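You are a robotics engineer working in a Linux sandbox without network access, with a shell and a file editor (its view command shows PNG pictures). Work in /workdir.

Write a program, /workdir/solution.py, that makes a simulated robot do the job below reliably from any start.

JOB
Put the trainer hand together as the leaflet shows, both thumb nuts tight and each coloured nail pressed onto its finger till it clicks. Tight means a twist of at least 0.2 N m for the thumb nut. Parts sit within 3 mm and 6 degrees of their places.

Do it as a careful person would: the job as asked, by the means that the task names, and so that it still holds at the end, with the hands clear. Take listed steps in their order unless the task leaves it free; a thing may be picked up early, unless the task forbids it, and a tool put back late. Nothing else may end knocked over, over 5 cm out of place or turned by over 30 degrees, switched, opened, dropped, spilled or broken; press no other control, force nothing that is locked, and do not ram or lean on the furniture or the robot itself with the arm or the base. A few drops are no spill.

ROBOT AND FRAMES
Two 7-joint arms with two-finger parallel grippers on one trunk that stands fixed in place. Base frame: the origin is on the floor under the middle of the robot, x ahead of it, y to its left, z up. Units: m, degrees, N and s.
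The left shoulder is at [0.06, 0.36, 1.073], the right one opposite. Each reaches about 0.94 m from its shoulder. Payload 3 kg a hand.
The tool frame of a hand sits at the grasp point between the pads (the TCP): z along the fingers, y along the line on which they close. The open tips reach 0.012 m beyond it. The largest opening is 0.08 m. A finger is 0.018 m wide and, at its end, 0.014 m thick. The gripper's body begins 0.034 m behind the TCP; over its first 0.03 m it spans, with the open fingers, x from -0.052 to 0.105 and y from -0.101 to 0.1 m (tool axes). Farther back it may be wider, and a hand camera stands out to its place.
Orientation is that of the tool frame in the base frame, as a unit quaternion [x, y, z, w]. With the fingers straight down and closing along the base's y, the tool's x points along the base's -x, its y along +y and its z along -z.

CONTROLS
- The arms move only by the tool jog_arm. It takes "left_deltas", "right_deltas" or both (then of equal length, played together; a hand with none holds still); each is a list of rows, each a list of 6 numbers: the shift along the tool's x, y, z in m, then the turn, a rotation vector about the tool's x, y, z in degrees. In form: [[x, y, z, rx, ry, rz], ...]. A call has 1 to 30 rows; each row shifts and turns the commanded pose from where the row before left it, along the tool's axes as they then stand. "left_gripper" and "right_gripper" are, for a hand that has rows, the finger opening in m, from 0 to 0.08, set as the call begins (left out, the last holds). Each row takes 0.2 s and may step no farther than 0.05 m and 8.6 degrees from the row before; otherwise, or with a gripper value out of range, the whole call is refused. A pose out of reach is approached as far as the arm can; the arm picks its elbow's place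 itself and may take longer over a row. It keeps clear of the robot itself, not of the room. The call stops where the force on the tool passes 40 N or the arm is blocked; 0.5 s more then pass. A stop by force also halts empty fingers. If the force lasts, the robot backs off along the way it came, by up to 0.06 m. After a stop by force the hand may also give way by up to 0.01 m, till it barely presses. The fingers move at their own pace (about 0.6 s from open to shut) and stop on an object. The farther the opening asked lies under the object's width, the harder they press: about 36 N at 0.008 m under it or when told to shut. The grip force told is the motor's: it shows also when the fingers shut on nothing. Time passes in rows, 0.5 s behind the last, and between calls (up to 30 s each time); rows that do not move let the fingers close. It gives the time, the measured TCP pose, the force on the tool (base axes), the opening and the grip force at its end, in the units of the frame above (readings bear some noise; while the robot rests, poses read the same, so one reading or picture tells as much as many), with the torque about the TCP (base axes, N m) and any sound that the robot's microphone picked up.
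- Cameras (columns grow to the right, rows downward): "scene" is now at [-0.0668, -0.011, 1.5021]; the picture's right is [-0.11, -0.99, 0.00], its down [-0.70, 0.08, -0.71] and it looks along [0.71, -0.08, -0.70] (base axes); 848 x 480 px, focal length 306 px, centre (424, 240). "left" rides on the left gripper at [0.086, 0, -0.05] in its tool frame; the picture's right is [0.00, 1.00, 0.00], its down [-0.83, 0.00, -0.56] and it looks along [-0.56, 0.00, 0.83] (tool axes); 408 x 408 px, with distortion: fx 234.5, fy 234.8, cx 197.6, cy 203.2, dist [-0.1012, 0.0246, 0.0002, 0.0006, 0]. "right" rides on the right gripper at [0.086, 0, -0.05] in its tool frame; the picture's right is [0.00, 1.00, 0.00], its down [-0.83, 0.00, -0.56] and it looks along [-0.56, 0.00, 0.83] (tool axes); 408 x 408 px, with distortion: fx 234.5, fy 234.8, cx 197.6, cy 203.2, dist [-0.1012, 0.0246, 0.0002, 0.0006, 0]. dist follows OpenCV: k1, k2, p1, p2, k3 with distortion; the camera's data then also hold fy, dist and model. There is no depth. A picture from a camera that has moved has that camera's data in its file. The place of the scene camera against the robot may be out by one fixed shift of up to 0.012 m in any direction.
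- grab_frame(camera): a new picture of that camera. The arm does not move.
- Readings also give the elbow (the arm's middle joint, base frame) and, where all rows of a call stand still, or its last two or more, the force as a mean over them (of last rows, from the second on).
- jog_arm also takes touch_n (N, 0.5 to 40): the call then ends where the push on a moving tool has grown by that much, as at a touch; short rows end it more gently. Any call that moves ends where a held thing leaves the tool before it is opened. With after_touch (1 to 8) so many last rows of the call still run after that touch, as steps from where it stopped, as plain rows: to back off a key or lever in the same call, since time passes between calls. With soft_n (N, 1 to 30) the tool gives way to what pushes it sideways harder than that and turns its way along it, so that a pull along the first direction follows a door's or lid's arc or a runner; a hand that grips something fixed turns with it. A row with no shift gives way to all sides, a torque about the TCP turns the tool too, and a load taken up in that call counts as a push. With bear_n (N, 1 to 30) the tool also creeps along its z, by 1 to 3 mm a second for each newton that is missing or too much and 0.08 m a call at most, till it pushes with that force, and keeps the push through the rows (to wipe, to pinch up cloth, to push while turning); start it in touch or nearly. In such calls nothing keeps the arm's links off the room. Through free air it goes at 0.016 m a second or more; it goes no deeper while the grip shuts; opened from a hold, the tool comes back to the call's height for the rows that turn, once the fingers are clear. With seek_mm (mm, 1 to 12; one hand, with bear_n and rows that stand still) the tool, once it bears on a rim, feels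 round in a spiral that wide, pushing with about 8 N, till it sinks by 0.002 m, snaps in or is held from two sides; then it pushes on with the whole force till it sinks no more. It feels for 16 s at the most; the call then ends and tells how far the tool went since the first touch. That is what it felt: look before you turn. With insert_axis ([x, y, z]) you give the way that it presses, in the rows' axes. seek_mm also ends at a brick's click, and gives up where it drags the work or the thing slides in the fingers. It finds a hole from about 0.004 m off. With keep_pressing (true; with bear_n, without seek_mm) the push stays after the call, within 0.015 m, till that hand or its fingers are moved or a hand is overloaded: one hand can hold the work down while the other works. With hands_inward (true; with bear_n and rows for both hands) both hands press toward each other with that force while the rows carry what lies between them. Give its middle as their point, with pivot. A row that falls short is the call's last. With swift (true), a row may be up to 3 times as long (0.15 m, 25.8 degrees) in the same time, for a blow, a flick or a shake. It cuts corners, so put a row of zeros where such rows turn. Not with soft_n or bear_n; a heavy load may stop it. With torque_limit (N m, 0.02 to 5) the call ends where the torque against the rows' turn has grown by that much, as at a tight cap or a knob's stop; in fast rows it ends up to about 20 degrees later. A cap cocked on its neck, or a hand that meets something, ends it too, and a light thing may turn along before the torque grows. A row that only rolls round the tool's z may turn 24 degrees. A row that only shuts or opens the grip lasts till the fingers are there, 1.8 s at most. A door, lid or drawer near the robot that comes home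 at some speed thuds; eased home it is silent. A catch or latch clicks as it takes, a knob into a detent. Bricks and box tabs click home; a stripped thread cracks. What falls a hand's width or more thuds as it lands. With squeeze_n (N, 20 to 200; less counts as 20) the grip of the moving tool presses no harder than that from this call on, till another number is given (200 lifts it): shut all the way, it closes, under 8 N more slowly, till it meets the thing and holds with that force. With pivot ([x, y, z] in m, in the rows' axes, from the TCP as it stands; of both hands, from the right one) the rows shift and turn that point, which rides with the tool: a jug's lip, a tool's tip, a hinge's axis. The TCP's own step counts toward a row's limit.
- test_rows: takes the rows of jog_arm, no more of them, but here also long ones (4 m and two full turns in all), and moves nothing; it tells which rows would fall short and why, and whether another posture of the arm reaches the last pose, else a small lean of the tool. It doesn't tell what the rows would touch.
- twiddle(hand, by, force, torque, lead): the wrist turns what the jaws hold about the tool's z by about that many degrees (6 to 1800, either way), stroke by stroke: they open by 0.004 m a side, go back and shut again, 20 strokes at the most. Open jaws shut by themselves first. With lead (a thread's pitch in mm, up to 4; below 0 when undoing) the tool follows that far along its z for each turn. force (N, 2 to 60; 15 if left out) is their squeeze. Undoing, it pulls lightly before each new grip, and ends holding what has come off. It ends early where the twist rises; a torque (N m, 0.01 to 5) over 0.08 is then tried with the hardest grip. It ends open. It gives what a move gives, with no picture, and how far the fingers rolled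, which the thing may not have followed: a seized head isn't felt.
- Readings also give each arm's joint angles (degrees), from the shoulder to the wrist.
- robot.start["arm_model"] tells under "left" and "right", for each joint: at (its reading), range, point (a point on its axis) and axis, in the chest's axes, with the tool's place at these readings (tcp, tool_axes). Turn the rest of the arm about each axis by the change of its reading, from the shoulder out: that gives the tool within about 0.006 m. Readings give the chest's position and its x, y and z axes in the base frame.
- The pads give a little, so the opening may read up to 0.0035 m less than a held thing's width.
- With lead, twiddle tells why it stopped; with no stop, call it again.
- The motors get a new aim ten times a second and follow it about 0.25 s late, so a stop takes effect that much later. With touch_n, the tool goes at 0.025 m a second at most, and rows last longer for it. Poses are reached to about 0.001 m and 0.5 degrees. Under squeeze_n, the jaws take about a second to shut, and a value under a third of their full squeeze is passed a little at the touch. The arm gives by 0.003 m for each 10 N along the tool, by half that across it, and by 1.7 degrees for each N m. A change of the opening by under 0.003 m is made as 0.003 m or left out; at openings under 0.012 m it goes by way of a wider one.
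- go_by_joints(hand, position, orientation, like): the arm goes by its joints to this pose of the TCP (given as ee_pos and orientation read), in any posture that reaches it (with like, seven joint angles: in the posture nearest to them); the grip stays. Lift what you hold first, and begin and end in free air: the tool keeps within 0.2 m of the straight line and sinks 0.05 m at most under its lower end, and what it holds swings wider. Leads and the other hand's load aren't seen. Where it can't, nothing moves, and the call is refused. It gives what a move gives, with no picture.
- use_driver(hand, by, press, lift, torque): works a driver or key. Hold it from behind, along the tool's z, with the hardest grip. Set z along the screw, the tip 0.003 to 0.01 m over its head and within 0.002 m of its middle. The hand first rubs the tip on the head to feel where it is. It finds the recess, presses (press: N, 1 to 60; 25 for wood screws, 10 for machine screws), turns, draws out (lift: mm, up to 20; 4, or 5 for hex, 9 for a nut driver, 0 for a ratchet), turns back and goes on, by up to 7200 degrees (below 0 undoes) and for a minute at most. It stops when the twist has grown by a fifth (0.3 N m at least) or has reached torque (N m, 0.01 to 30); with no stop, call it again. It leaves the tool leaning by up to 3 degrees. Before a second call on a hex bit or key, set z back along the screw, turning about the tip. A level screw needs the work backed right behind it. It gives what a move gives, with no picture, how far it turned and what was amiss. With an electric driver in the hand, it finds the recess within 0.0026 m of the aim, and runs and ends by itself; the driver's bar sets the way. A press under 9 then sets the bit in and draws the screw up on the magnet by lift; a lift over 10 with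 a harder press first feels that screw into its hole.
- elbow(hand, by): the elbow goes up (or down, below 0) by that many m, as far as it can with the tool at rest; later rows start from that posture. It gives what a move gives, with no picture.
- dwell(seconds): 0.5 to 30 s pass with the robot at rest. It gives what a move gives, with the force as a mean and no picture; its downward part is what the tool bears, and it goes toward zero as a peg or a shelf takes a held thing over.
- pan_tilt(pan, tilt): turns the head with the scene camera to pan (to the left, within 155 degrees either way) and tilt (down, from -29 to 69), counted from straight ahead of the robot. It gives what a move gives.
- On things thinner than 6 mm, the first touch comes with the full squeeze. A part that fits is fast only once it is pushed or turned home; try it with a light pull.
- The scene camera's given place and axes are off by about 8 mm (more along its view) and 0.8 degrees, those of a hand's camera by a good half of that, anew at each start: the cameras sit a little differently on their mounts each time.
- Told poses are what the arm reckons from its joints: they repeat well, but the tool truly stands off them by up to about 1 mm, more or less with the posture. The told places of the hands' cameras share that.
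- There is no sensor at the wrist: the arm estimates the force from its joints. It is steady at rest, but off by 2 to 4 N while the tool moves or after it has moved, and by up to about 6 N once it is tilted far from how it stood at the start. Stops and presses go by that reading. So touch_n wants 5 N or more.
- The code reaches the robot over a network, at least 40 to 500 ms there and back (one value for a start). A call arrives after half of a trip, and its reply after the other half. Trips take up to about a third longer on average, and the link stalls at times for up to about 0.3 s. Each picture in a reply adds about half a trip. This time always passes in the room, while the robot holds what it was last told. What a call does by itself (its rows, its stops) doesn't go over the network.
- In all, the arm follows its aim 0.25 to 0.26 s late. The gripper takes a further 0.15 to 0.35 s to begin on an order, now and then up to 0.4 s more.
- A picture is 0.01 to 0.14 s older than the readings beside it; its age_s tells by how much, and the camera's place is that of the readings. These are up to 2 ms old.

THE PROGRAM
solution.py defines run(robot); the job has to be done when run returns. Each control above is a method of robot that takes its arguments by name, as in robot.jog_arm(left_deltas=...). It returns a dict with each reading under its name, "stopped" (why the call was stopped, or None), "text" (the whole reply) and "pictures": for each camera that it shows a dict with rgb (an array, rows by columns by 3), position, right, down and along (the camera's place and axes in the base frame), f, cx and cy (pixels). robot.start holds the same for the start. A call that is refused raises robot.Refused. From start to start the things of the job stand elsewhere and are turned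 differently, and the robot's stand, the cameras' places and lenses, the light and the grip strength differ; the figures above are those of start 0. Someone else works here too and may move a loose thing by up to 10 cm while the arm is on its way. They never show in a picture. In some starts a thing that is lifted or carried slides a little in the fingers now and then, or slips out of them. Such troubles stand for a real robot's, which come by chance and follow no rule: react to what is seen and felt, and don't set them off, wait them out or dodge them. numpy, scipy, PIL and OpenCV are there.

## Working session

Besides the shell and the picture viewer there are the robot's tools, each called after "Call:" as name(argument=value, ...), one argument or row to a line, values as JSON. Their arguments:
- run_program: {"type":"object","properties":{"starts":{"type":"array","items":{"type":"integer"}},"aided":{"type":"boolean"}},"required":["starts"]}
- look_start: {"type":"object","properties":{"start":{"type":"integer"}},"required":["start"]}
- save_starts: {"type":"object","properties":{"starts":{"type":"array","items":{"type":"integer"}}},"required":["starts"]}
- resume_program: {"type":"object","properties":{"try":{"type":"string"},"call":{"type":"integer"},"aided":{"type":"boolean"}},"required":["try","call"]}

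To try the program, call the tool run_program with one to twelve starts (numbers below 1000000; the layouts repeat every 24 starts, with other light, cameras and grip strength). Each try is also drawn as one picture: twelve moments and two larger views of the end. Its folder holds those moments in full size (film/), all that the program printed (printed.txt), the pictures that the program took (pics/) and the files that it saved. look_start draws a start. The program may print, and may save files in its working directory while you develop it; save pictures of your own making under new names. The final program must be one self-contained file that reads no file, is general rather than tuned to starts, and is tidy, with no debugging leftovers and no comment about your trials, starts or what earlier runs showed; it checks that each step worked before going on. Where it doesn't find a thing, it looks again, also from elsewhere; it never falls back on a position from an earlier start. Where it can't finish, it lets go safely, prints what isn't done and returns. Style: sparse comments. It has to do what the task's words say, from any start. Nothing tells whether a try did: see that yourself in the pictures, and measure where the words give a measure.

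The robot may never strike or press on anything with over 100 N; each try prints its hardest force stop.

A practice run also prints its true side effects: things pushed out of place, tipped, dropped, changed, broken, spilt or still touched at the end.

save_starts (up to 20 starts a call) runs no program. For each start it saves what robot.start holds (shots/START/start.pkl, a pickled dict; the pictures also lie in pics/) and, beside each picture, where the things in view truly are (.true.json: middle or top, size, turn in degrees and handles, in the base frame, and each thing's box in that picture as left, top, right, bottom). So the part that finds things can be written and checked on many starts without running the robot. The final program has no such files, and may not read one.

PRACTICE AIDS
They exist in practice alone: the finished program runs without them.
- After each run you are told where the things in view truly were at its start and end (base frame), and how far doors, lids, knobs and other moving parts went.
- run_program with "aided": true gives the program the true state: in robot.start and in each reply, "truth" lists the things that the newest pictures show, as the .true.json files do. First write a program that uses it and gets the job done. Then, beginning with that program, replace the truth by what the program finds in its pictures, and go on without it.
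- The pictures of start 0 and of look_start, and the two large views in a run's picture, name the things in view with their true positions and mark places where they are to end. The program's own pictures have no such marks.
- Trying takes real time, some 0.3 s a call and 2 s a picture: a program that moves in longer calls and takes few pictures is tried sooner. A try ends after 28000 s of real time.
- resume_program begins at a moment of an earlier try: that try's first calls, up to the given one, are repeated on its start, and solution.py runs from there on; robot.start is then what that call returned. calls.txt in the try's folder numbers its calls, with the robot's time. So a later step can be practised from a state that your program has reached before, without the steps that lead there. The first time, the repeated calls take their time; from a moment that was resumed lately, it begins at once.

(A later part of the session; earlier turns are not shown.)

Call:
run_program(
  starts=[0,2,3,5,7,8,10,14,16,17,19,23],
  aided=true,
)

```text
start 0: the program ran to its end; ended at 63 s after 45 calls; force stops 0; side effects: none; picture: runs/017_start0/film.png
truly, at the start (base frame, m): trainer hand base middle [0.79, -0.049, 0.777], turned -101.0 degrees; hand cushion middle [0.88, 0.118, 0.76], turned -90.0 degrees; trainer palm middle [0.878, 0.207, 0.766], turned -90.0 degrees; trainer hand back middle [0.878, 0.308, 0.76], turned -90.0 degrees; wrist cuff middle [0.715, 0.314, 0.755], turned 169.0 degrees; trainer thumb middle [0.788, -0.378, 0.762], turned -89.0 degrees; trainer medium finger middle [0.831, -0.223, 0.76], turned -110.0 degrees; trainer long finger middle [0.788, -0.278, 0.763], turned -89.0 degrees; trainer medium finger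 middle [0.789, -0.428, 0.763], turned -89.0 degrees; trainer short finger middle [0.787, -0.328, 0.762], turned -89.0 degrees; thumb nut middle [0.724, 0.145, 0.755], turned -45.0 degrees; thumb nut middle [0.789, 0.288, 0.755], turned 94.0 degrees; purple trainer nail middle [0.679, -0.33, 0.763], turned -89.0 degrees; red trainer nail middle [0.68, -0.43, 0.763], turned -89.0 degrees; teal trainer nail middle [0.678, -0.23, 0.763], turned -89.0 degrees; yellow trainer nail middle [0.678, -0.28, 0.763], turned -89.0 degrees
truly, at the end (base frame, m): trainer hand base middle [0.79, -0.049, 0.777], turned -101.0 degrees; hand cushion middle [0.88, 0.118, 0.76], turned -90.0 degrees; trainer palm middle [0.878, 0.207, 0.766], turned -90.0 degrees; trainer hand back middle [0.878, 0.308, 0.76], turned -90.0 degrees; wrist cuff middle [0.715, 0.314, 0.755], turned 169.0 degrees; trainer thumb middle [0.788, -0.378, 0.762], turned -89.0 degrees; trainer medium finger middle [0.831, -0.223, 0.76], turned -110.0 degrees; trainer long finger middle [0.788, -0.278, 0.763], turned -89.0 degrees; trainer medium finger middle [0.789, -0.428, 0.763], turned -89.0 degrees; trainer short finger middle [0.787, -0.328, 0.762], turned -89.0 degrees; thumb nut middle [0.724, 0.145, 0.755], turned -45.0 degrees; thumb nut middle [0.789, 0.288, 0.755], turned 94.0 degrees; purple trainer nail middle [0.679, -0.33, 0.763], turned -89.0 degrees; red trainer nail middle [0.68, -0.43, 0.763], turned -89.0 degrees; teal trainer nail middle [0.678, -0.23, 0.763], turned -89.0 degrees; yellow trainer nail middle [0.678, -0.28, 0.763], turned -89.0 degrees
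truly, parts that move: pink mailer front wall turns from 90 (shut) to 0 (open) degrees: 0 at the start, 0 to 0 on the way, 0 at the end; pink mailer right front ear turns from 90 (shut) to 0 (open) degrees: -0 at the start, -0 to -0 on the way, -0 at the end; pink mailer left front ear turns from 90 (shut) to 0 (open) degrees: -0 at the start, -0 to -0 on the way, -0 at the end
{'left': (605, 130, [np.float64(0.7518), np.float64(0.7518)], np.float64(0.3), np.float64(6.8)), 'right': (605, -130, [np.float64(0.7523), np.float64(0.7522)], np.float64(-1.3), np.float64(6.1))}

start 2: the program ran to its end; ended at 68 s after 45 calls; force stops 0; side effects: none; picture: runs/017_start2/film.png
truly, at the start (base frame, m): trainer hand base middle [0.768, -0.022, 0.777], turned -92.0 degrees; hand cushion middle [0.827, 0.192, 0.76], turned -93.0 degrees; trainer palm middle [0.83, 0.281, 0.766], turned -93.0 degrees; trainer hand back middle [0.835, 0.382, 0.76], turned -93.0 degrees; wrist cuff middle [0.659, 0.373, 0.755], turned 127.0 degrees; trainer thumb middle [0.81, -0.36, 0.762], turned -90.0 degrees; trainer medium finger middle [0.777, -0.152, 0.749], turned 178.0 degrees; trainer long finger middle [0.811, -0.26, 0.763], turned -90.0 degrees; trainer medium finger middle [0.638, -0.36, 0.748], turned -5.0 degrees; trainer short finger middle [0.809, -0.31, 0.762], turned -90.0 degrees; thumb nut middle [0.717, 0.267, 0.755], turned 34.0 degrees; thumb nut middle [0.713, 0.205, 0.755], turned 0.0 degrees; purple trainer nail middle [0.701, -0.31, 0.763], turned -90.0 degrees; red trainer nail middle [0.701, -0.41, 0.763], turned -90.0 degrees; teal trainer nail middle [0.701, -0.21, 0.763], turned -90.0 degrees; yellow trainer nail middle [0.701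, -0.26, 0.763], turned -90.0 degrees
truly, at the end (base frame, m): trainer hand base middle [0.768, -0.022, 0.777], turned -92.0 degrees; hand cushion middle [0.827, 0.192, 0.76], turned -93.0 degrees; trainer palm middle [0.83, 0.281, 0.766], turned -93.0 degrees; trainer hand back middle [0.835, 0.382, 0.76], turned -93.0 degrees; wrist cuff middle [0.659, 0.373, 0.755], turned 127.0 degrees; trainer thumb middle [0.81, -0.36, 0.762], turned -90.0 degrees; trainer medium finger middle [0.777, -0.152, 0.749], turned 178.0 degrees; trainer long finger middle [0.811, -0.26, 0.763], turned -90.0 degrees; trainer medium finger middle [0.638, -0.36, 0.748], turned -5.0 degrees; trainer short finger middle [0.809, -0.31, 0.762], turned -90.0 degrees; thumb nut middle [0.717, 0.267, 0.755], turned 34.0 degrees; thumb nut middle [0.713, 0.205, 0.755], turned 0.0 degrees; purple trainer nail middle [0.701, -0.31, 0.763], turned -90.0 degrees; red trainer nail middle [0.701, -0.41, 0.763], turned -90.0 degrees; teal trainer nail middle [0.701, -0.21, 0.763], turned -90.0 degrees; yellow trainer nail middle [0.701, -0.26, 0.763], turned -90.0 degrees
truly, parts that move: pink mailer front wall turns from 90 (shut) to 0 (open) degrees: 0 at the start, 0 to 0 on the way, 0 at the end; pink mailer right front ear turns from 90 (shut) to 0 (open) degrees: -0 at the start, -0 to -0 on the way, -0 at the end; pink mailer left front ear turns from 90 (shut) to 0 (open) degrees: -0 at the start, -0 to -0 on the way, -0 at the end
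{'left': (605, 130, [np.float64(0.7524), np.float64(0.7523)], np.float64(0.5), np.float64(7.2)), 'right': (605, -200, [np.float64(0.7536), np.float64(0.7536)], np.float64(-0.1), np.float64(6.5))}

start 3: the program ran to its end; ended at 69 s after 45 calls; force stops 0; side effects: none; picture: runs/017_start3/film.png
truly, at the start (base frame, m): trainer hand base middle [0.785, -0.062, 0.777], turned -89.0 degrees; hand cushion middle [0.808, 0.113, 0.76], turned -85.0 degrees; trainer palm middle [0.799, 0.202, 0.766], turned -85.0 degrees; trainer hand back middle [0.79, 0.303, 0.76], turned -85.0 degrees; wrist cuff middle [0.668, 0.307, 0.758], turned 61.0 degrees; trainer thumb middle [0.81, -0.41, 0.762], turned -90.0 degrees; trainer medium finger middle [0.803, -0.249, 0.763], turned -119.0 degrees; trainer long finger middle [0.811, -0.31, 0.763], turned -90.0 degrees; trainer medium finger middle [0.644, -0.395, 0.749], turned -85.0 degrees; trainer short finger middle [0.809, -0.36, 0.762], turned -90.0 degrees; thumb nut middle [0.652, 0.209, 0.755], turned -172.0 degrees; thumb nut middle [0.675, 0.16, 0.755], turned -49.0 degrees; purple trainer nail middle [0.701, -0.36, 0.763], turned -90.0 degrees; red trainer nail middle [0.701, -0.46, 0.763], turned -90.0 degrees; teal trainer nail middle [0.701, -0.26, 0.763], turned -90.0 degrees; yellow trainer nail middle [0.701, -0.31, 0.763], turned -90.0 degrees
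truly, at the end (base frame, m): trainer hand base middle [0.785, -0.062, 0.777], turned -89.0 degrees; hand cushion middle [0.808, 0.113, 0.76], turned -85.0 degrees; trainer palm middle [0.799, 0.202, 0.766], turned -85.0 degrees; trainer hand back middle [0.79, 0.303, 0.76], turned -85.0 degrees; wrist cuff middle [0.668, 0.307, 0.758], turned 61.0 degrees; trainer thumb middle [0.81, -0.41, 0.762], turned -90.0 degrees; trainer medium finger middle [0.803, -0.249, 0.763], turned -119.0 degrees; trainer long finger middle [0.811, -0.31, 0.763], turned -90.0 degrees; trainer medium finger middle [0.644, -0.395, 0.749], turned -85.0 degrees; trainer short finger middle [0.809, -0.36, 0.762], turned -90.0 degrees; thumb nut middle [0.652, 0.209, 0.755], turned -172.0 degrees; thumb nut middle [0.675, 0.16, 0.755], turned -49.0 degrees; purple trainer nail middle [0.701, -0.36, 0.763], turned -90.0 degrees; red trainer nail middle [0.701, -0.46, 0.763], turned -90.0 degrees; teal trainer nail middle [0.701, -0.26, 0.763], turned -90.0 degrees; yellow trainer nail middle [0.701, -0.31, 0.763], turned -90.0 degrees
truly, parts that move: pink mailer front wall turns from 90 (shut) to 0 (open) degrees: 0 at the start, 0 to 0 on the way, 0 at the end; pink mailer right front ear turns from 90 (shut) to 0 (open) degrees: -0 at the start, -0 to -0 on the way, -0 at the end
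{'left': (605, 130, [np.float64(0.7527), np.float64(0.7527)], np.float64(0.3), np.float64(5.3)), 'right': (605, -200, [np.float64(0.7529), np.float64(0.7529)], np.float64(1.5), np.float64(6.1))}

start 5: the program ran to its end; ended at 62 s after 45 calls; force stops 0; side effects: none; picture: runs/017_start5/film.png
truly, at the start (base frame, m): trainer hand base middle [0.734, -0.016, 0.777], turned -71.0 degrees; hand cushion middle [0.839, 0.196, 0.76], turned -86.0 degrees; trainer palm middle [0.831, 0.285, 0.766], turned -86.0 degrees; trainer hand back middle [0.823, 0.386, 0.76], turned -86.0 degrees; wrist cuff middle [0.681, 0.379, 0.758], turned 91.0 degrees; trainer thumb middle [0.798, -0.416, 0.761], turned -26.0 degrees; trainer medium finger middle [0.903, -0.334, 0.756], turned -154.0 degrees; trainer long finger middle [0.822, -0.266, 0.763], turned -89.0 degrees; trainer medium finger middle [0.644, -0.366, 0.748], turned 177.0 degrees; trainer short finger middle [0.82, -0.341, 0.763], turned 88.0 degrees; thumb nut middle [0.677, 0.259, 0.755], turned -152.0 degrees; thumb nut middle [0.73, 0.285, 0.755], turned 157.0 degrees; purple trainer nail middle [0.713, -0.317, 0.763], turned -89.0 degrees; teal trainer nail middle [0.712, -0.217, 0.763], turned -89.0 degrees; yellow trainer nail middle [0.712, -0.267, 0.763], turned -89.0 degrees; blue trainer nail middle [0.713, -0.367, 0.763], turned -89.0 degrees
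truly, at the end (base frame, m): trainer hand base middle [0.734, -0.016, 0.777], turned -71.0 degrees; hand cushion middle [0.839, 0.196, 0.76], turned -86.0 degrees; trainer palm middle [0.831, 0.285, 0.766], turned -86.0 degrees; trainer hand back middle [0.823, 0.386, 0.76], turned -86.0 degrees; wrist cuff middle [0.681, 0.379, 0.758], turned 91.0 degrees; trainer thumb middle [0.798, -0.416, 0.761], turned -26.0 degrees; trainer medium finger middle [0.903, -0.334, 0.756], turned -154.0 degrees; trainer long finger middle [0.822, -0.266, 0.763], turned -89.0 degrees; trainer medium finger middle [0.644, -0.366, 0.748], turned 177.0 degrees; trainer short finger middle [0.82, -0.341, 0.763], turned 88.0 degrees; thumb nut middle [0.677, 0.259, 0.755], turned -152.0 degrees; thumb nut middle [0.73, 0.285, 0.755], turned 157.0 degrees; purple trainer nail middle [0.713, -0.317, 0.763], turned -89.0 degrees; red trainer nail middle [0.714, -0.417, 0.763], turned -89.0 degrees; teal trainer nail middle [0.712, -0.217, 0.763], turned -89.0 degrees; yellow trainer nail middle [0.712, -0.267, 0.763], turned -89.0 degrees
truly, parts that move: pink mailer front wall turns from 90 (shut) to 0 (open) degrees: 0 at the start, 0 to 0 on the way, 0 at the end; pink mailer right front ear turns from 90 (shut) to 0 (open) degrees: -0 at the start, -0 to -0 on the way, -0 at the end; pink mailer left front ear turns from 90 (shut) to 0 (open) degrees: -0 at the start, -0 to -0 on the way, -0 at the end
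{'left': (605, 200, [np.float64(0.7521), np.float64(0.7521)], np.float64(0.1), np.float64(7.0)), 'right': (605, -200, [np.float64(0.7525), np.float64(0.7524)], np.float64(2.1), np.float64(6.7))}

start 7: the program ran to its end; ended at 72 s after 45 calls; force stops 0; side effects: none; picture: runs/017_start7/film.png
truly, at the start (base frame, m): trainer hand base middle [0.742, -0.022, 0.777], turned -99.0 degrees; hand cushion middle [0.82, 0.152, 0.76], turned -90.0 degrees; trainer palm middle [0.819, 0.242, 0.766], turned -90.0 degrees; trainer hand back middle [0.819, 0.343, 0.76], turned -90.0 degrees; wrist cuff middle [0.609, 0.288, 0.75], turned -86.0 degrees; trainer thumb middle [0.743, -0.363, 0.762], turned -92.0 degrees; trainer medium finger middle [0.775, -0.168, 0.748], turned -88.0 degrees; trainer long finger middle [0.747, -0.263, 0.763], turned -92.0 degrees; trainer medium finger middle [0.742, -0.413, 0.763], turned -92.0 degrees; trainer short finger middle [0.744, -0.313, 0.762], turned -92.0 degrees; thumb nut middle [0.708, 0.174, 0.755], turned -66.0 degrees; thumb nut middle [0.659, 0.374, 0.755], turned -87.0 degrees; purple trainer nail middle [0.636, -0.31, 0.763], turned -92.0 degrees; red trainer nail middle [0.634, -0.41, 0.763], turned -92.0 degrees; teal trainer nail middle [0.639, -0.21, 0.763], turned -92.0 degrees; yellow trainer nail middle [0.638, -0.26, 0.763], turned -92.0 degrees
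truly, at the end (base frame, m): trainer hand base middle [0.742, -0.022, 0.777], turned -99.0 degrees; hand cushion middle [0.82, 0.152, 0.76], turned -90.0 degrees; trainer palm middle [0.819, 0.242, 0.766], turned -90.0 degrees; trainer hand back middle [0.819, 0.343, 0.76], turned -90.0 degrees; wrist cuff middle [0.609, 0.288, 0.75], turned -86.0 degrees; trainer thumb middle [0.743, -0.363, 0.762], turned -92.0 degrees; trainer medium finger middle [0.775, -0.168, 0.748], turned -88.0 degrees; trainer long finger middle [0.747, -0.263, 0.763], turned -92.0 degrees; trainer medium finger middle [0.742, -0.413, 0.763], turned -92.0 degrees; trainer short finger middle [0.744, -0.313, 0.762], turned -92.0 degrees; thumb nut middle [0.708, 0.174, 0.755], turned -66.0 degrees; thumb nut middle [0.659, 0.374, 0.755], turned -87.0 degrees; purple trainer nail middle [0.636, -0.31, 0.763], turned -92.0 degrees; red trainer nail middle [0.634, -0.41, 0.763], turned -92.0 degrees; teal trainer nail middle [0.639, -0.21, 0.763], turned -92.0 degrees; yellow trainer nail middle [0.638, -0.26, 0.763], turned -92.0 degrees
{'left': (605, 130, [np.float64(0.7524), np.float64(0.7523)], np.float64(-0.3), np.float64(6.6)), 'right': (605, -470, [np.float64(0.752), np.float64(0.7519)], np.float64(0.4), np.float64(7.3))}

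start 8: the program ran to its end; ended at 60 s after 45 calls; force stops 0; side effects: none; picture: runs/017_start8/film.png
truly, at the start (base frame, m): trainer hand base middle [0.756, -0.026, 0.777], turned -80.0 degrees; hand cushion middle [0.842, 0.147, 0.76], turned -89.0 degrees; trainer palm middle [0.839, 0.236, 0.766], turned -89.0 degrees; trainer hand back middle [0.837, 0.337, 0.76], turned -89.0 degrees; wrist cuff middle [0.652, 0.295, 0.75], turned -100.0 degrees; trainer thumb middle [0.821, -0.405, 0.763], turned -141.0 degrees; trainer medium finger middle [0.91, -0.393, 0.752], turned 163.0 degrees; trainer long finger middle [0.796, -0.274, 0.763], turned 85.0 degrees; trainer medium finger middle [0.651, -0.33, 0.748], turned 7.0 degrees; trainer short finger middle [0.811, -0.319, 0.762], turned 89.0 degrees; thumb nut middle [0.748, 0.305, 0.755], turned -135.0 degrees; thumb nut middle [0.654, 0.198, 0.747], turned -149.0 degrees; purple trainer nail middle [0.701, -0.31, 0.763], turned -90.0 degrees; red trainer nail middle [0.701, -0.41, 0.763], turned -90.0 degrees; teal trainer nail middle [0.701, -0.21, 0.763], turned -90.0 degrees; yellow trainer nail middle [0.701, -0.26, 0.763], turned -90.0 degrees
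truly, at the end (base frame, m): trainer hand base middle [0.756, -0.026, 0.777], turned -80.0 degrees; hand cushion middle [0.842, 0.147, 0.76], turned -89.0 degrees; trainer palm middle [0.839, 0.236, 0.766], turned -89.0 degrees; trainer hand back middle [0.837, 0.337, 0.76], turned -89.0 degrees; wrist cuff middle [0.652, 0.295, 0.75], turned -100.0 degrees; trainer thumb middle [0.821, -0.405, 0.763], turned -141.0 degrees; trainer medium finger middle [0.91, -0.393, 0.752], turned 163.0 degrees; trainer long finger middle [0.796, -0.274, 0.763], turned 85.0 degrees; trainer medium finger middle [0.651, -0.33, 0.748], turned 7.0 degrees; trainer short finger middle [0.811, -0.319, 0.762], turned 89.0 degrees; thumb nut middle [0.748, 0.305, 0.755], turned -135.0 degrees; thumb nut middle [0.654, 0.198, 0.747], turned -149.0 degrees; purple trainer nail middle [0.701, -0.31, 0.763], turned -90.0 degrees; red trainer nail middle [0.701, -0.41, 0.763], turned -90.0 degrees; teal trainer nail middle [0.701, -0.21, 0.763], turned -90.0 degrees; yellow trainer nail middle [0.701, -0.26, 0.763], turned -90.0 degrees
{'left': (605, 130, [np.float64(0.7525), np.float64(0.7524)], np.float64(0.4), np.float64(5.4)), 'right': (605, -200, [np.float64(0.7521), np.float64(0.752)], np.float64(-0.4), np.float64(6.5))}

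start 10: the program ran to its end; ended at 84 s after 45 calls; force stops 0; side effects: none; picture: runs/017_start10/film.png
truly, at the start (base frame, m): trainer hand base middle [0.779, -0.02, 0.777], turned -89.0 degrees; hand cushion middle [0.824, 0.188, 0.76], turned -90.0 degrees; trainer palm middle [0.822, 0.277, 0.766], turned -90.0 degrees; trainer hand back middle [0.821, 0.378, 0.76], turned -90.0 degrees; wrist cuff middle [0.721, 0.419, 0.755], turned -134.0 degrees; trainer thumb middle [0.813, -0.358, 0.762], turned -88.0 degrees; trainer medium finger middle [0.9, -0.456, 0.748], turned -97.0 degrees; trainer long finger middle [0.789, -0.238, 0.762], turned -150.0 degrees; trainer medium finger middle [0.815, -0.408, 0.763], turned -88.0 degrees; trainer short finger middle [0.641, -0.364, 0.752], turned 121.0 degrees; thumb nut middle [0.913, 0.217, 0.747], turned 7.0 degrees; thumb nut middle [0.731, 0.239, 0.755], turned 5.0 degrees; purple trainer nail middle [0.703, -0.311, 0.763], turned -88.0 degrees; red trainer nail middle [0.706, -0.411, 0.763], turned -88.0 degrees; teal trainer nail middle [0.7, -0.211, 0.763], turned -88.0 degrees; yellow trainer nail middle [0.702, -0.261, 0.763], turned -88.0 degrees
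truly, at the end (base frame, m): trainer hand base middle [0.779, -0.02, 0.777], turned -89.0 degrees; hand cushion middle [0.824, 0.188, 0.76], turned -90.0 degrees; trainer palm middle [0.822, 0.277, 0.766], turned -90.0 degrees; trainer hand back middle [0.821, 0.378, 0.76], turned -90.0 degrees; wrist cuff middle [0.721, 0.419, 0.755], turned -134.0 degrees; trainer thumb middle [0.813, -0.358, 0.762], turned -88.0 degrees; trainer medium finger middle [0.9, -0.456, 0.748], turned -97.0 degrees; trainer long finger middle [0.789, -0.238, 0.762], turned -150.0 degrees; trainer medium finger middle [0.815, -0.408, 0.763], turned -88.0 degrees; trainer short finger middle [0.641, -0.364, 0.752], turned 121.0 degrees; thumb nut middle [0.913, 0.217, 0.747], turned 7.0 degrees; thumb nut middle [0.731, 0.239, 0.755], turned 5.0 degrees; purple trainer nail middle [0.703, -0.311, 0.763], turned -88.0 degrees; red trainer nail middle [0.706, -0.411, 0.763], turned -88.0 degrees; teal trainer nail middle [0.7, -0.211, 0.763], turned -88.0 degrees; yellow trainer nail middle [0.702, -0.261, 0.763], turned -88.0 degrees
{'left': (605, 130, [np.float64(0.7525), np.float64(0.7525)], np.float64(2.4), np.float64(7.3)), 'right': (605, -130, [np.float64(0.7525), np.float64(0.7524)], np.float64(-0.3), np.float64(6.5))}

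start 14: the program ran to its end; ended at 54 s after 45 calls; force stops 0; side effects: none; picture: runs/017_start14/film.png
truly, at the start (base frame, m): trainer hand base middle [0.747, -0.119, 0.777], turned -93.0 degrees; hand cushion middle [0.816, 0.077, 0.76], turned -85.0 degrees; trainer palm middle [0.807, 0.165, 0.766], turned -85.0 degrees; trainer hand back middle [0.798, 0.266, 0.76], turned -85.0 degrees; wrist cuff middle [0.661, 0.218, 0.758], turned 108.0 degrees; trainer thumb middle [0.731, -0.463, 0.756], turned 4.0 degrees; trainer medium finger middle [0.759, -0.274, 0.748], turned -75.0 degrees; trainer long finger middle [0.782, -0.371, 0.763], turned -82.0 degrees; trainer medium finger middle [0.803, -0.52, 0.763], turned -82.0 degrees; trainer short finger middle [0.828, -0.417, 0.76], turned 91.0 degrees; thumb nut middle [0.663, 0.309, 0.751], turned -156.0 degrees; thumb nut middle [0.675, 0.106, 0.755], turned -38.0 degrees; purple trainer nail middle [0.681, -0.436, 0.763], turned -82.0 degrees; red trainer nail middle [0.695, -0.535, 0.763], turned -82.0 degrees; teal trainer nail middle [0.667, -0.337, 0.763], turned -82.0 degrees; yellow trainer nail middle [0.674, -0.387, 0.763], turned -82.0 degrees
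truly, at the end (base frame, m): trainer hand base middle [0.747, -0.119, 0.777], turned -93.0 degrees; hand cushion middle [0.816, 0.077, 0.76], turned -85.0 degrees; trainer palm middle [0.807, 0.165, 0.766], turned -85.0 degrees; trainer hand back middle [0.798, 0.266, 0.76], turned -85.0 degrees; wrist cuff middle [0.661, 0.218, 0.758], turned 108.0 degrees; trainer thumb middle [0.731, -0.463, 0.756], turned 4.0 degrees; trainer medium finger middle [0.759, -0.274, 0.748], turned -75.0 degrees; trainer long finger middle [0.782, -0.371, 0.763], turned -82.0 degrees; trainer medium finger middle [0.803, -0.52, 0.763], turned -82.0 degrees; trainer short finger middle [0.828, -0.417, 0.76], turned 91.0 degrees; thumb nut middle [0.663, 0.309, 0.751], turned -156.0 degrees; thumb nut middle [0.675, 0.106, 0.755], turned -38.0 degrees; purple trainer nail middle [0.681, -0.436, 0.763], turned -82.0 degrees; red trainer nail middle [0.695, -0.535, 0.763], turned -82.0 degrees; teal trainer nail middle [0.667, -0.337, 0.763], turned -82.0 degrees; yellow trainer nail middle [0.674, -0.387, 0.763], turned -82.0 degrees
{'left': (605, 130, [np.float64(0.7526), np.float64(0.7525)], np.float64(0.4), np.float64(7.2)), 'right': (605, -400, [np.float64(0.7525), np.float64(0.7525)], np.float64(-1.2), np.float64(6.0))}

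start 16: the program ran to its end; ended at 55 s after 45 calls; force stops 1, the hardest at 40 N; side effects: none; picture: runs/017_start16/film.png
truly, at the start (base frame, m): trainer hand base middle [0.748, -0.017, 0.777], turned -95.0 degrees; hand cushion middle [0.83, 0.161, 0.76], turned -92.0 degrees; trainer palm middle [0.831, 0.25, 0.766], turned -92.0 degrees; trainer hand back middle [0.835, 0.351, 0.76], turned -92.0 degrees; wrist cuff middle [0.659, 0.278, 0.755], turned 7.0 degrees; trainer thumb middle [0.831, -0.347, 0.762], turned -86.0 degrees; trainer medium finger middle [0.728, -0.138, 0.747], turned -94.0 degrees; trainer long finger middle [0.811, -0.26, 0.763], turned -90.0 degrees; trainer medium finger middle [0.81, -0.41, 0.763], turned -90.0 degrees; trainer short finger middle [0.638, -0.259, 0.752], turned 124.0 degrees; thumb nut middle [0.675, 0.227, 0.755], turned 48.0 degrees; thumb nut middle [0.666, 0.398, 0.75], turned 154.0 degrees; purple trainer nail middle [0.701, -0.31, 0.763], turned -90.0 degrees; red trainer nail middle [0.701, -0.41, 0.763], turned -90.0 degrees; teal trainer nail middle [0.701, -0.21, 0.763], turned -90.0 degrees; yellow trainer nail middle [0.701, -0.26, 0.763], turned -90.0 degrees
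truly, at the end (base frame, m): trainer hand base middle [0.748, -0.017, 0.777], turned -95.0 degrees; hand cushion middle [0.83, 0.161, 0.76], turned -92.0 degrees; trainer palm middle [0.831, 0.25, 0.766], turned -92.0 degrees; trainer hand back middle [0.835, 0.351, 0.76], turned -92.0 degrees; wrist cuff middle [0.659, 0.278, 0.755], turned 7.0 degrees; trainer thumb middle [0.831, -0.347, 0.762], turned -86.0 degrees; trainer medium finger middle [0.728, -0.138, 0.747], turned -94.0 degrees; trainer long finger middle [0.811, -0.26, 0.763], turned -90.0 degrees; trainer medium finger middle [0.81, -0.41, 0.763], turned -90.0 degrees; trainer short finger middle [0.638, -0.259, 0.752], turned 124.0 degrees; thumb nut middle [0.675, 0.227, 0.755], turned 48.0 degrees; thumb nut middle [0.666, 0.398, 0.75], turned 154.0 degrees; purple trainer nail middle [0.701, -0.31, 0.763], turned -90.0 degrees; red trainer nail middle [0.701, -0.41, 0.763], turned -90.0 degrees; teal trainer nail middle [0.701, -0.21, 0.763], turned -90.0 degrees; yellow trainer nail middle [0.701, -0.26, 0.763], turned -90.0 degrees
{'left': (605, 130, [np.float64(0.7525), np.float64(0.7524)], np.float64(0.3), np.float64(7.1)), 'right': (605, -400, [np.float64(0.7523), np.float64(0.7522)], np.float64(-1.2), np.float64(6.3))}

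start 17: the program ran to its end; ended at 64 s after 45 calls; force stops 0; side effects: none; picture: runs/017_start17/film.png
truly, at the start (base frame, m): trainer hand base middle [0.758, 0.087, 0.777], turned 91.0 degrees; hand cushion middle [0.834, 0.286, 0.76], turned -82.0 degrees; trainer palm middle [0.82, 0.374, 0.766], turned -82.0 degrees; trainer hand back middle [0.805, 0.474, 0.76], turned -82.0 degrees; wrist cuff middle [0.692, 0.51, 0.755], turned -111.0 degrees; trainer thumb middle [0.782, -0.25, 0.758], turned -178.0 degrees; trainer medium finger middle [0.914, -0.217, 0.753], turned 102.0 degrees; trainer long finger middle [0.77, -0.156, 0.76], turned 134.0 degrees; trainer medium finger middle [0.813, -0.317, 0.763], turned -87.0 degrees; trainer short finger middle [0.652, -0.281, 0.748], turned -161.0 degrees; thumb nut middle [0.669, 0.315, 0.755], turned -43.0 degrees; thumb nut middle [0.665, 0.252, 0.749], turned -175.0 degrees; purple trainer nail middle [0.7, -0.222, 0.763], turned -87.0 degrees; red trainer nail middle [0.705, -0.322, 0.763], turned -87.0 degrees; teal trainer nail middle [0.696, -0.122, 0.763], turned -87.0 degrees; yellow trainer nail middle [0.698, -0.172, 0.763], turned -87.0 degrees
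truly, at the end (base frame, m): trainer hand base middle [0.758, 0.087, 0.777], turned 91.0 degrees; hand cushion middle [0.834, 0.286, 0.76], turned -82.0 degrees; trainer palm middle [0.82, 0.374, 0.766], turned -82.0 degrees; trainer hand back middle [0.805, 0.474, 0.76], turned -82.0 degrees; wrist cuff middle [0.692, 0.51, 0.755], turned -111.0 degrees; trainer thumb middle [0.782, -0.25, 0.758], turned -178.0 degrees; trainer medium finger middle [0.914, -0.217, 0.753], turned 102.0 degrees; trainer long finger middle [0.77, -0.156, 0.76], turned 134.0 degrees; trainer medium finger middle [0.813, -0.317, 0.763], turned -87.0 degrees; trainer short finger middle [0.652, -0.281, 0.748], turned -161.0 degrees; thumb nut middle [0.669, 0.315, 0.755], turned -43.0 degrees; thumb nut middle [0.665, 0.252, 0.749], turned -175.0 degrees; purple trainer nail middle [0.7, -0.222, 0.763], turned -87.0 degrees; red trainer nail middle [0.705, -0.322, 0.763], turned -87.0 degrees; teal trainer nail middle [0.696, -0.122, 0.763], turned -87.0 degrees; yellow trainer nail middle [0.698, -0.172, 0.763], turned -87.0 degrees
truly, parts that move: pink mailer right front ear turns from 90 (shut) to 0 (open) degrees: -0 at the start, -0 to -0 on the way, -0 at the end; pink mailer front wall turns from 90 (shut) to 0 (open) degrees: 0 at the start, 0 to 0 on the way, 0 at the end
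{'left': (605, 400, [np.float64(0.7525), np.float64(0.7524)], np.float64(-1.7), np.float64(7.9)), 'right': (605, -130, [np.float64(0.7523), np.float64(0.7523)], np.float64(1.8), np.float64(6.3))}

start 19: the program ran to its end; ended at 59 s after 45 calls; force stops 0; side effects: none; picture: runs/017_start19/film.png
truly, at the start (base frame, m): trainer hand base middle [0.778, -0.013, 0.777], turned 6.0 degrees; hand cushion middle [0.83, 0.168, 0.76], turned -90.0 degrees; trainer palm middle [0.828, 0.257, 0.766], turned -90.0 degrees; trainer hand back middle [0.828, 0.358, 0.76], turned -90.0 degrees; wrist cuff middle [0.619, 0.17, 0.75], turned -94.0 degrees; trainer thumb middle [0.805, -0.344, 0.762], turned -87.0 degrees; trainer medium finger middle [0.797, -0.195, 0.763], turned -87.0 degrees; trainer long finger middle [0.626, -0.396, 0.747], turned -1.0 degrees; trainer medium finger middle [0.837, -0.402, 0.761], turned 97.0 degrees; trainer short finger middle [0.848, -0.25, 0.759], turned -58.0 degrees; thumb nut middle [0.687, 0.42, 0.747], turned 122.0 degrees; thumb nut middle [0.729, 0.164, 0.755], turned 75.0 degrees; purple trainer nail middle [0.694, -0.301, 0.763], turned -87.0 degrees; red trainer nail middle [0.7, -0.4, 0.763], turned -87.0 degrees; teal trainer nail middle [0.688, -0.201, 0.763], turned -87.0 degrees; yellow trainer nail middle [0.691, -0.251, 0.763], turned -87.0 degrees
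truly, at the end (base frame, m): trainer hand base middle [0.778, -0.013, 0.777], turned 6.0 degrees; hand cushion middle [0.83, 0.168, 0.76], turned -90.0 degrees; trainer palm middle [0.828, 0.257, 0.766], turned -90.0 degrees; trainer hand back middle [0.828, 0.358, 0.76], turned -90.0 degrees; wrist cuff middle [0.619, 0.17, 0.75], turned -94.0 degrees; trainer thumb middle [0.805, -0.344, 0.762], turned -87.0 degrees; trainer medium finger middle [0.797, -0.195, 0.763], turned -87.0 degrees; trainer long finger middle [0.626, -0.396, 0.747], turned -1.0 degrees; trainer medium finger middle [0.837, -0.402, 0.761], turned 97.0 degrees; trainer short finger middle [0.848, -0.25, 0.759], turned -58.0 degrees; thumb nut middle [0.687, 0.42, 0.747], turned 122.0 degrees; thumb nut middle [0.729, 0.164, 0.755], turned 75.0 degrees; purple trainer nail middle [0.694, -0.301, 0.763], turned -87.0 degrees; red trainer nail middle [0.7, -0.4, 0.763], turned -87.0 degrees; teal trainer nail middle [0.688, -0.201, 0.763], turned -87.0 degrees; yellow trainer nail middle [0.691, -0.251, 0.763], turned -87.0 degrees
{'left': (605, 400, [np.float64(0.7529), np.float64(0.7528)], np.float64(0.8), np.float64(5.5)), 'right': (605, -130, [np.float64(0.7529), np.float64(0.7529)], np.float64(0.3), np.float64(7.2))}

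start 23: the program ran to its end; ended at 66 s after 45 calls; force stops 0; side effects: none; picture: runs/017_start23/film.png
truly, at the start (base frame, m): trainer hand base middle [0.77, -0.011, 0.777], turned -175.0 degrees; hand cushion middle [0.83, 0.167, 0.76], turned -90.0 degrees; trainer palm middle [0.828, 0.256, 0.766], turned -90.0 degrees; trainer hand back middle [0.829, 0.357, 0.76], turned -90.0 degrees; wrist cuff middle [0.692, 0.322, 0.758], turned -60.0 degrees; trainer thumb middle [0.749, -0.383, 0.762], turned -82.0 degrees; trainer medium finger middle [0.696, -0.163, 0.748], turned -49.0 degrees; trainer long finger middle [0.736, -0.284, 0.763], turned -82.0 degrees; trainer medium finger middle [0.796, -0.414, 0.76], turned -80.0 degrees; trainer short finger middle [0.742, -0.334, 0.762], turned -82.0 degrees; thumb nut middle [0.666, 0.421, 0.747], turned 93.0 degrees; thumb nut middle [0.68, 0.155, 0.755], turned -156.0 degrees; purple trainer nail middle [0.635, -0.348, 0.763], turned -82.0 degrees; red trainer nail middle [0.648, -0.448, 0.763], turned -82.0 degrees; teal trainer nail middle [0.621, -0.249, 0.763], turned -82.0 degrees; yellow trainer nail middle [0.628, -0.299, 0.763], turned -82.0 degrees
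truly, at the end (base frame, m): trainer hand base middle [0.77, -0.011, 0.777], turned -175.0 degrees; hand cushion middle [0.83, 0.167, 0.76], turned -90.0 degrees; trainer palm middle [0.828, 0.256, 0.766], turned -90.0 degrees; trainer hand back middle [0.829, 0.357, 0.76], turned -90.0 degrees; wrist cuff middle [0.692, 0.322, 0.758], turned -60.0 degrees; trainer thumb middle [0.749, -0.383, 0.762], turned -82.0 degrees; trainer medium finger middle [0.696, -0.163, 0.748], turned -49.0 degrees; trainer long finger middle [0.736, -0.284, 0.763], turned -82.0 degrees; trainer medium finger middle [0.796, -0.414, 0.76], turned -80.0 degrees; trainer short finger middle [0.742, -0.334, 0.762], turned -82.0 degrees; thumb nut middle [0.666, 0.421, 0.747], turned 93.0 degrees; thumb nut middle [0.68, 0.155, 0.755], turned -156.0 degrees; purple trainer nail middle [0.635, -0.348, 0.763], turned -82.0 degrees; red trainer nail middle [0.648, -0.448, 0.763], turned -82.0 degrees; teal trainer nail middle [0.621, -0.249, 0.763], turned -82.0 degrees; yellow trainer nail middle [0.628, -0.299, 0.763], turned -82.0 degrees
{'left': (605, 130, [np.float64(0.7525), np.float64(0.7524)], np.float64(0.3), np.float64(7.0)), 'right': (605, -130, [np.float64(0.7521), np.float64(0.7521)], np.float64(0.1), np.float64(6.8))}
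```

```bash
cd /workdir; ls runs
```

```text
002_start1
004_start0
005_start0
006_start0
007_start0
008_start0
009_start13
010_start13
011_start13
011_start37
012_start13
013_start13
014_start13
015_start13
016_start13
017_start0
017_start10
017_start14
017_start16
017_start17
017_start19
017_start2
017_start23
017_start3
017_start5
017_start7
017_start8
```

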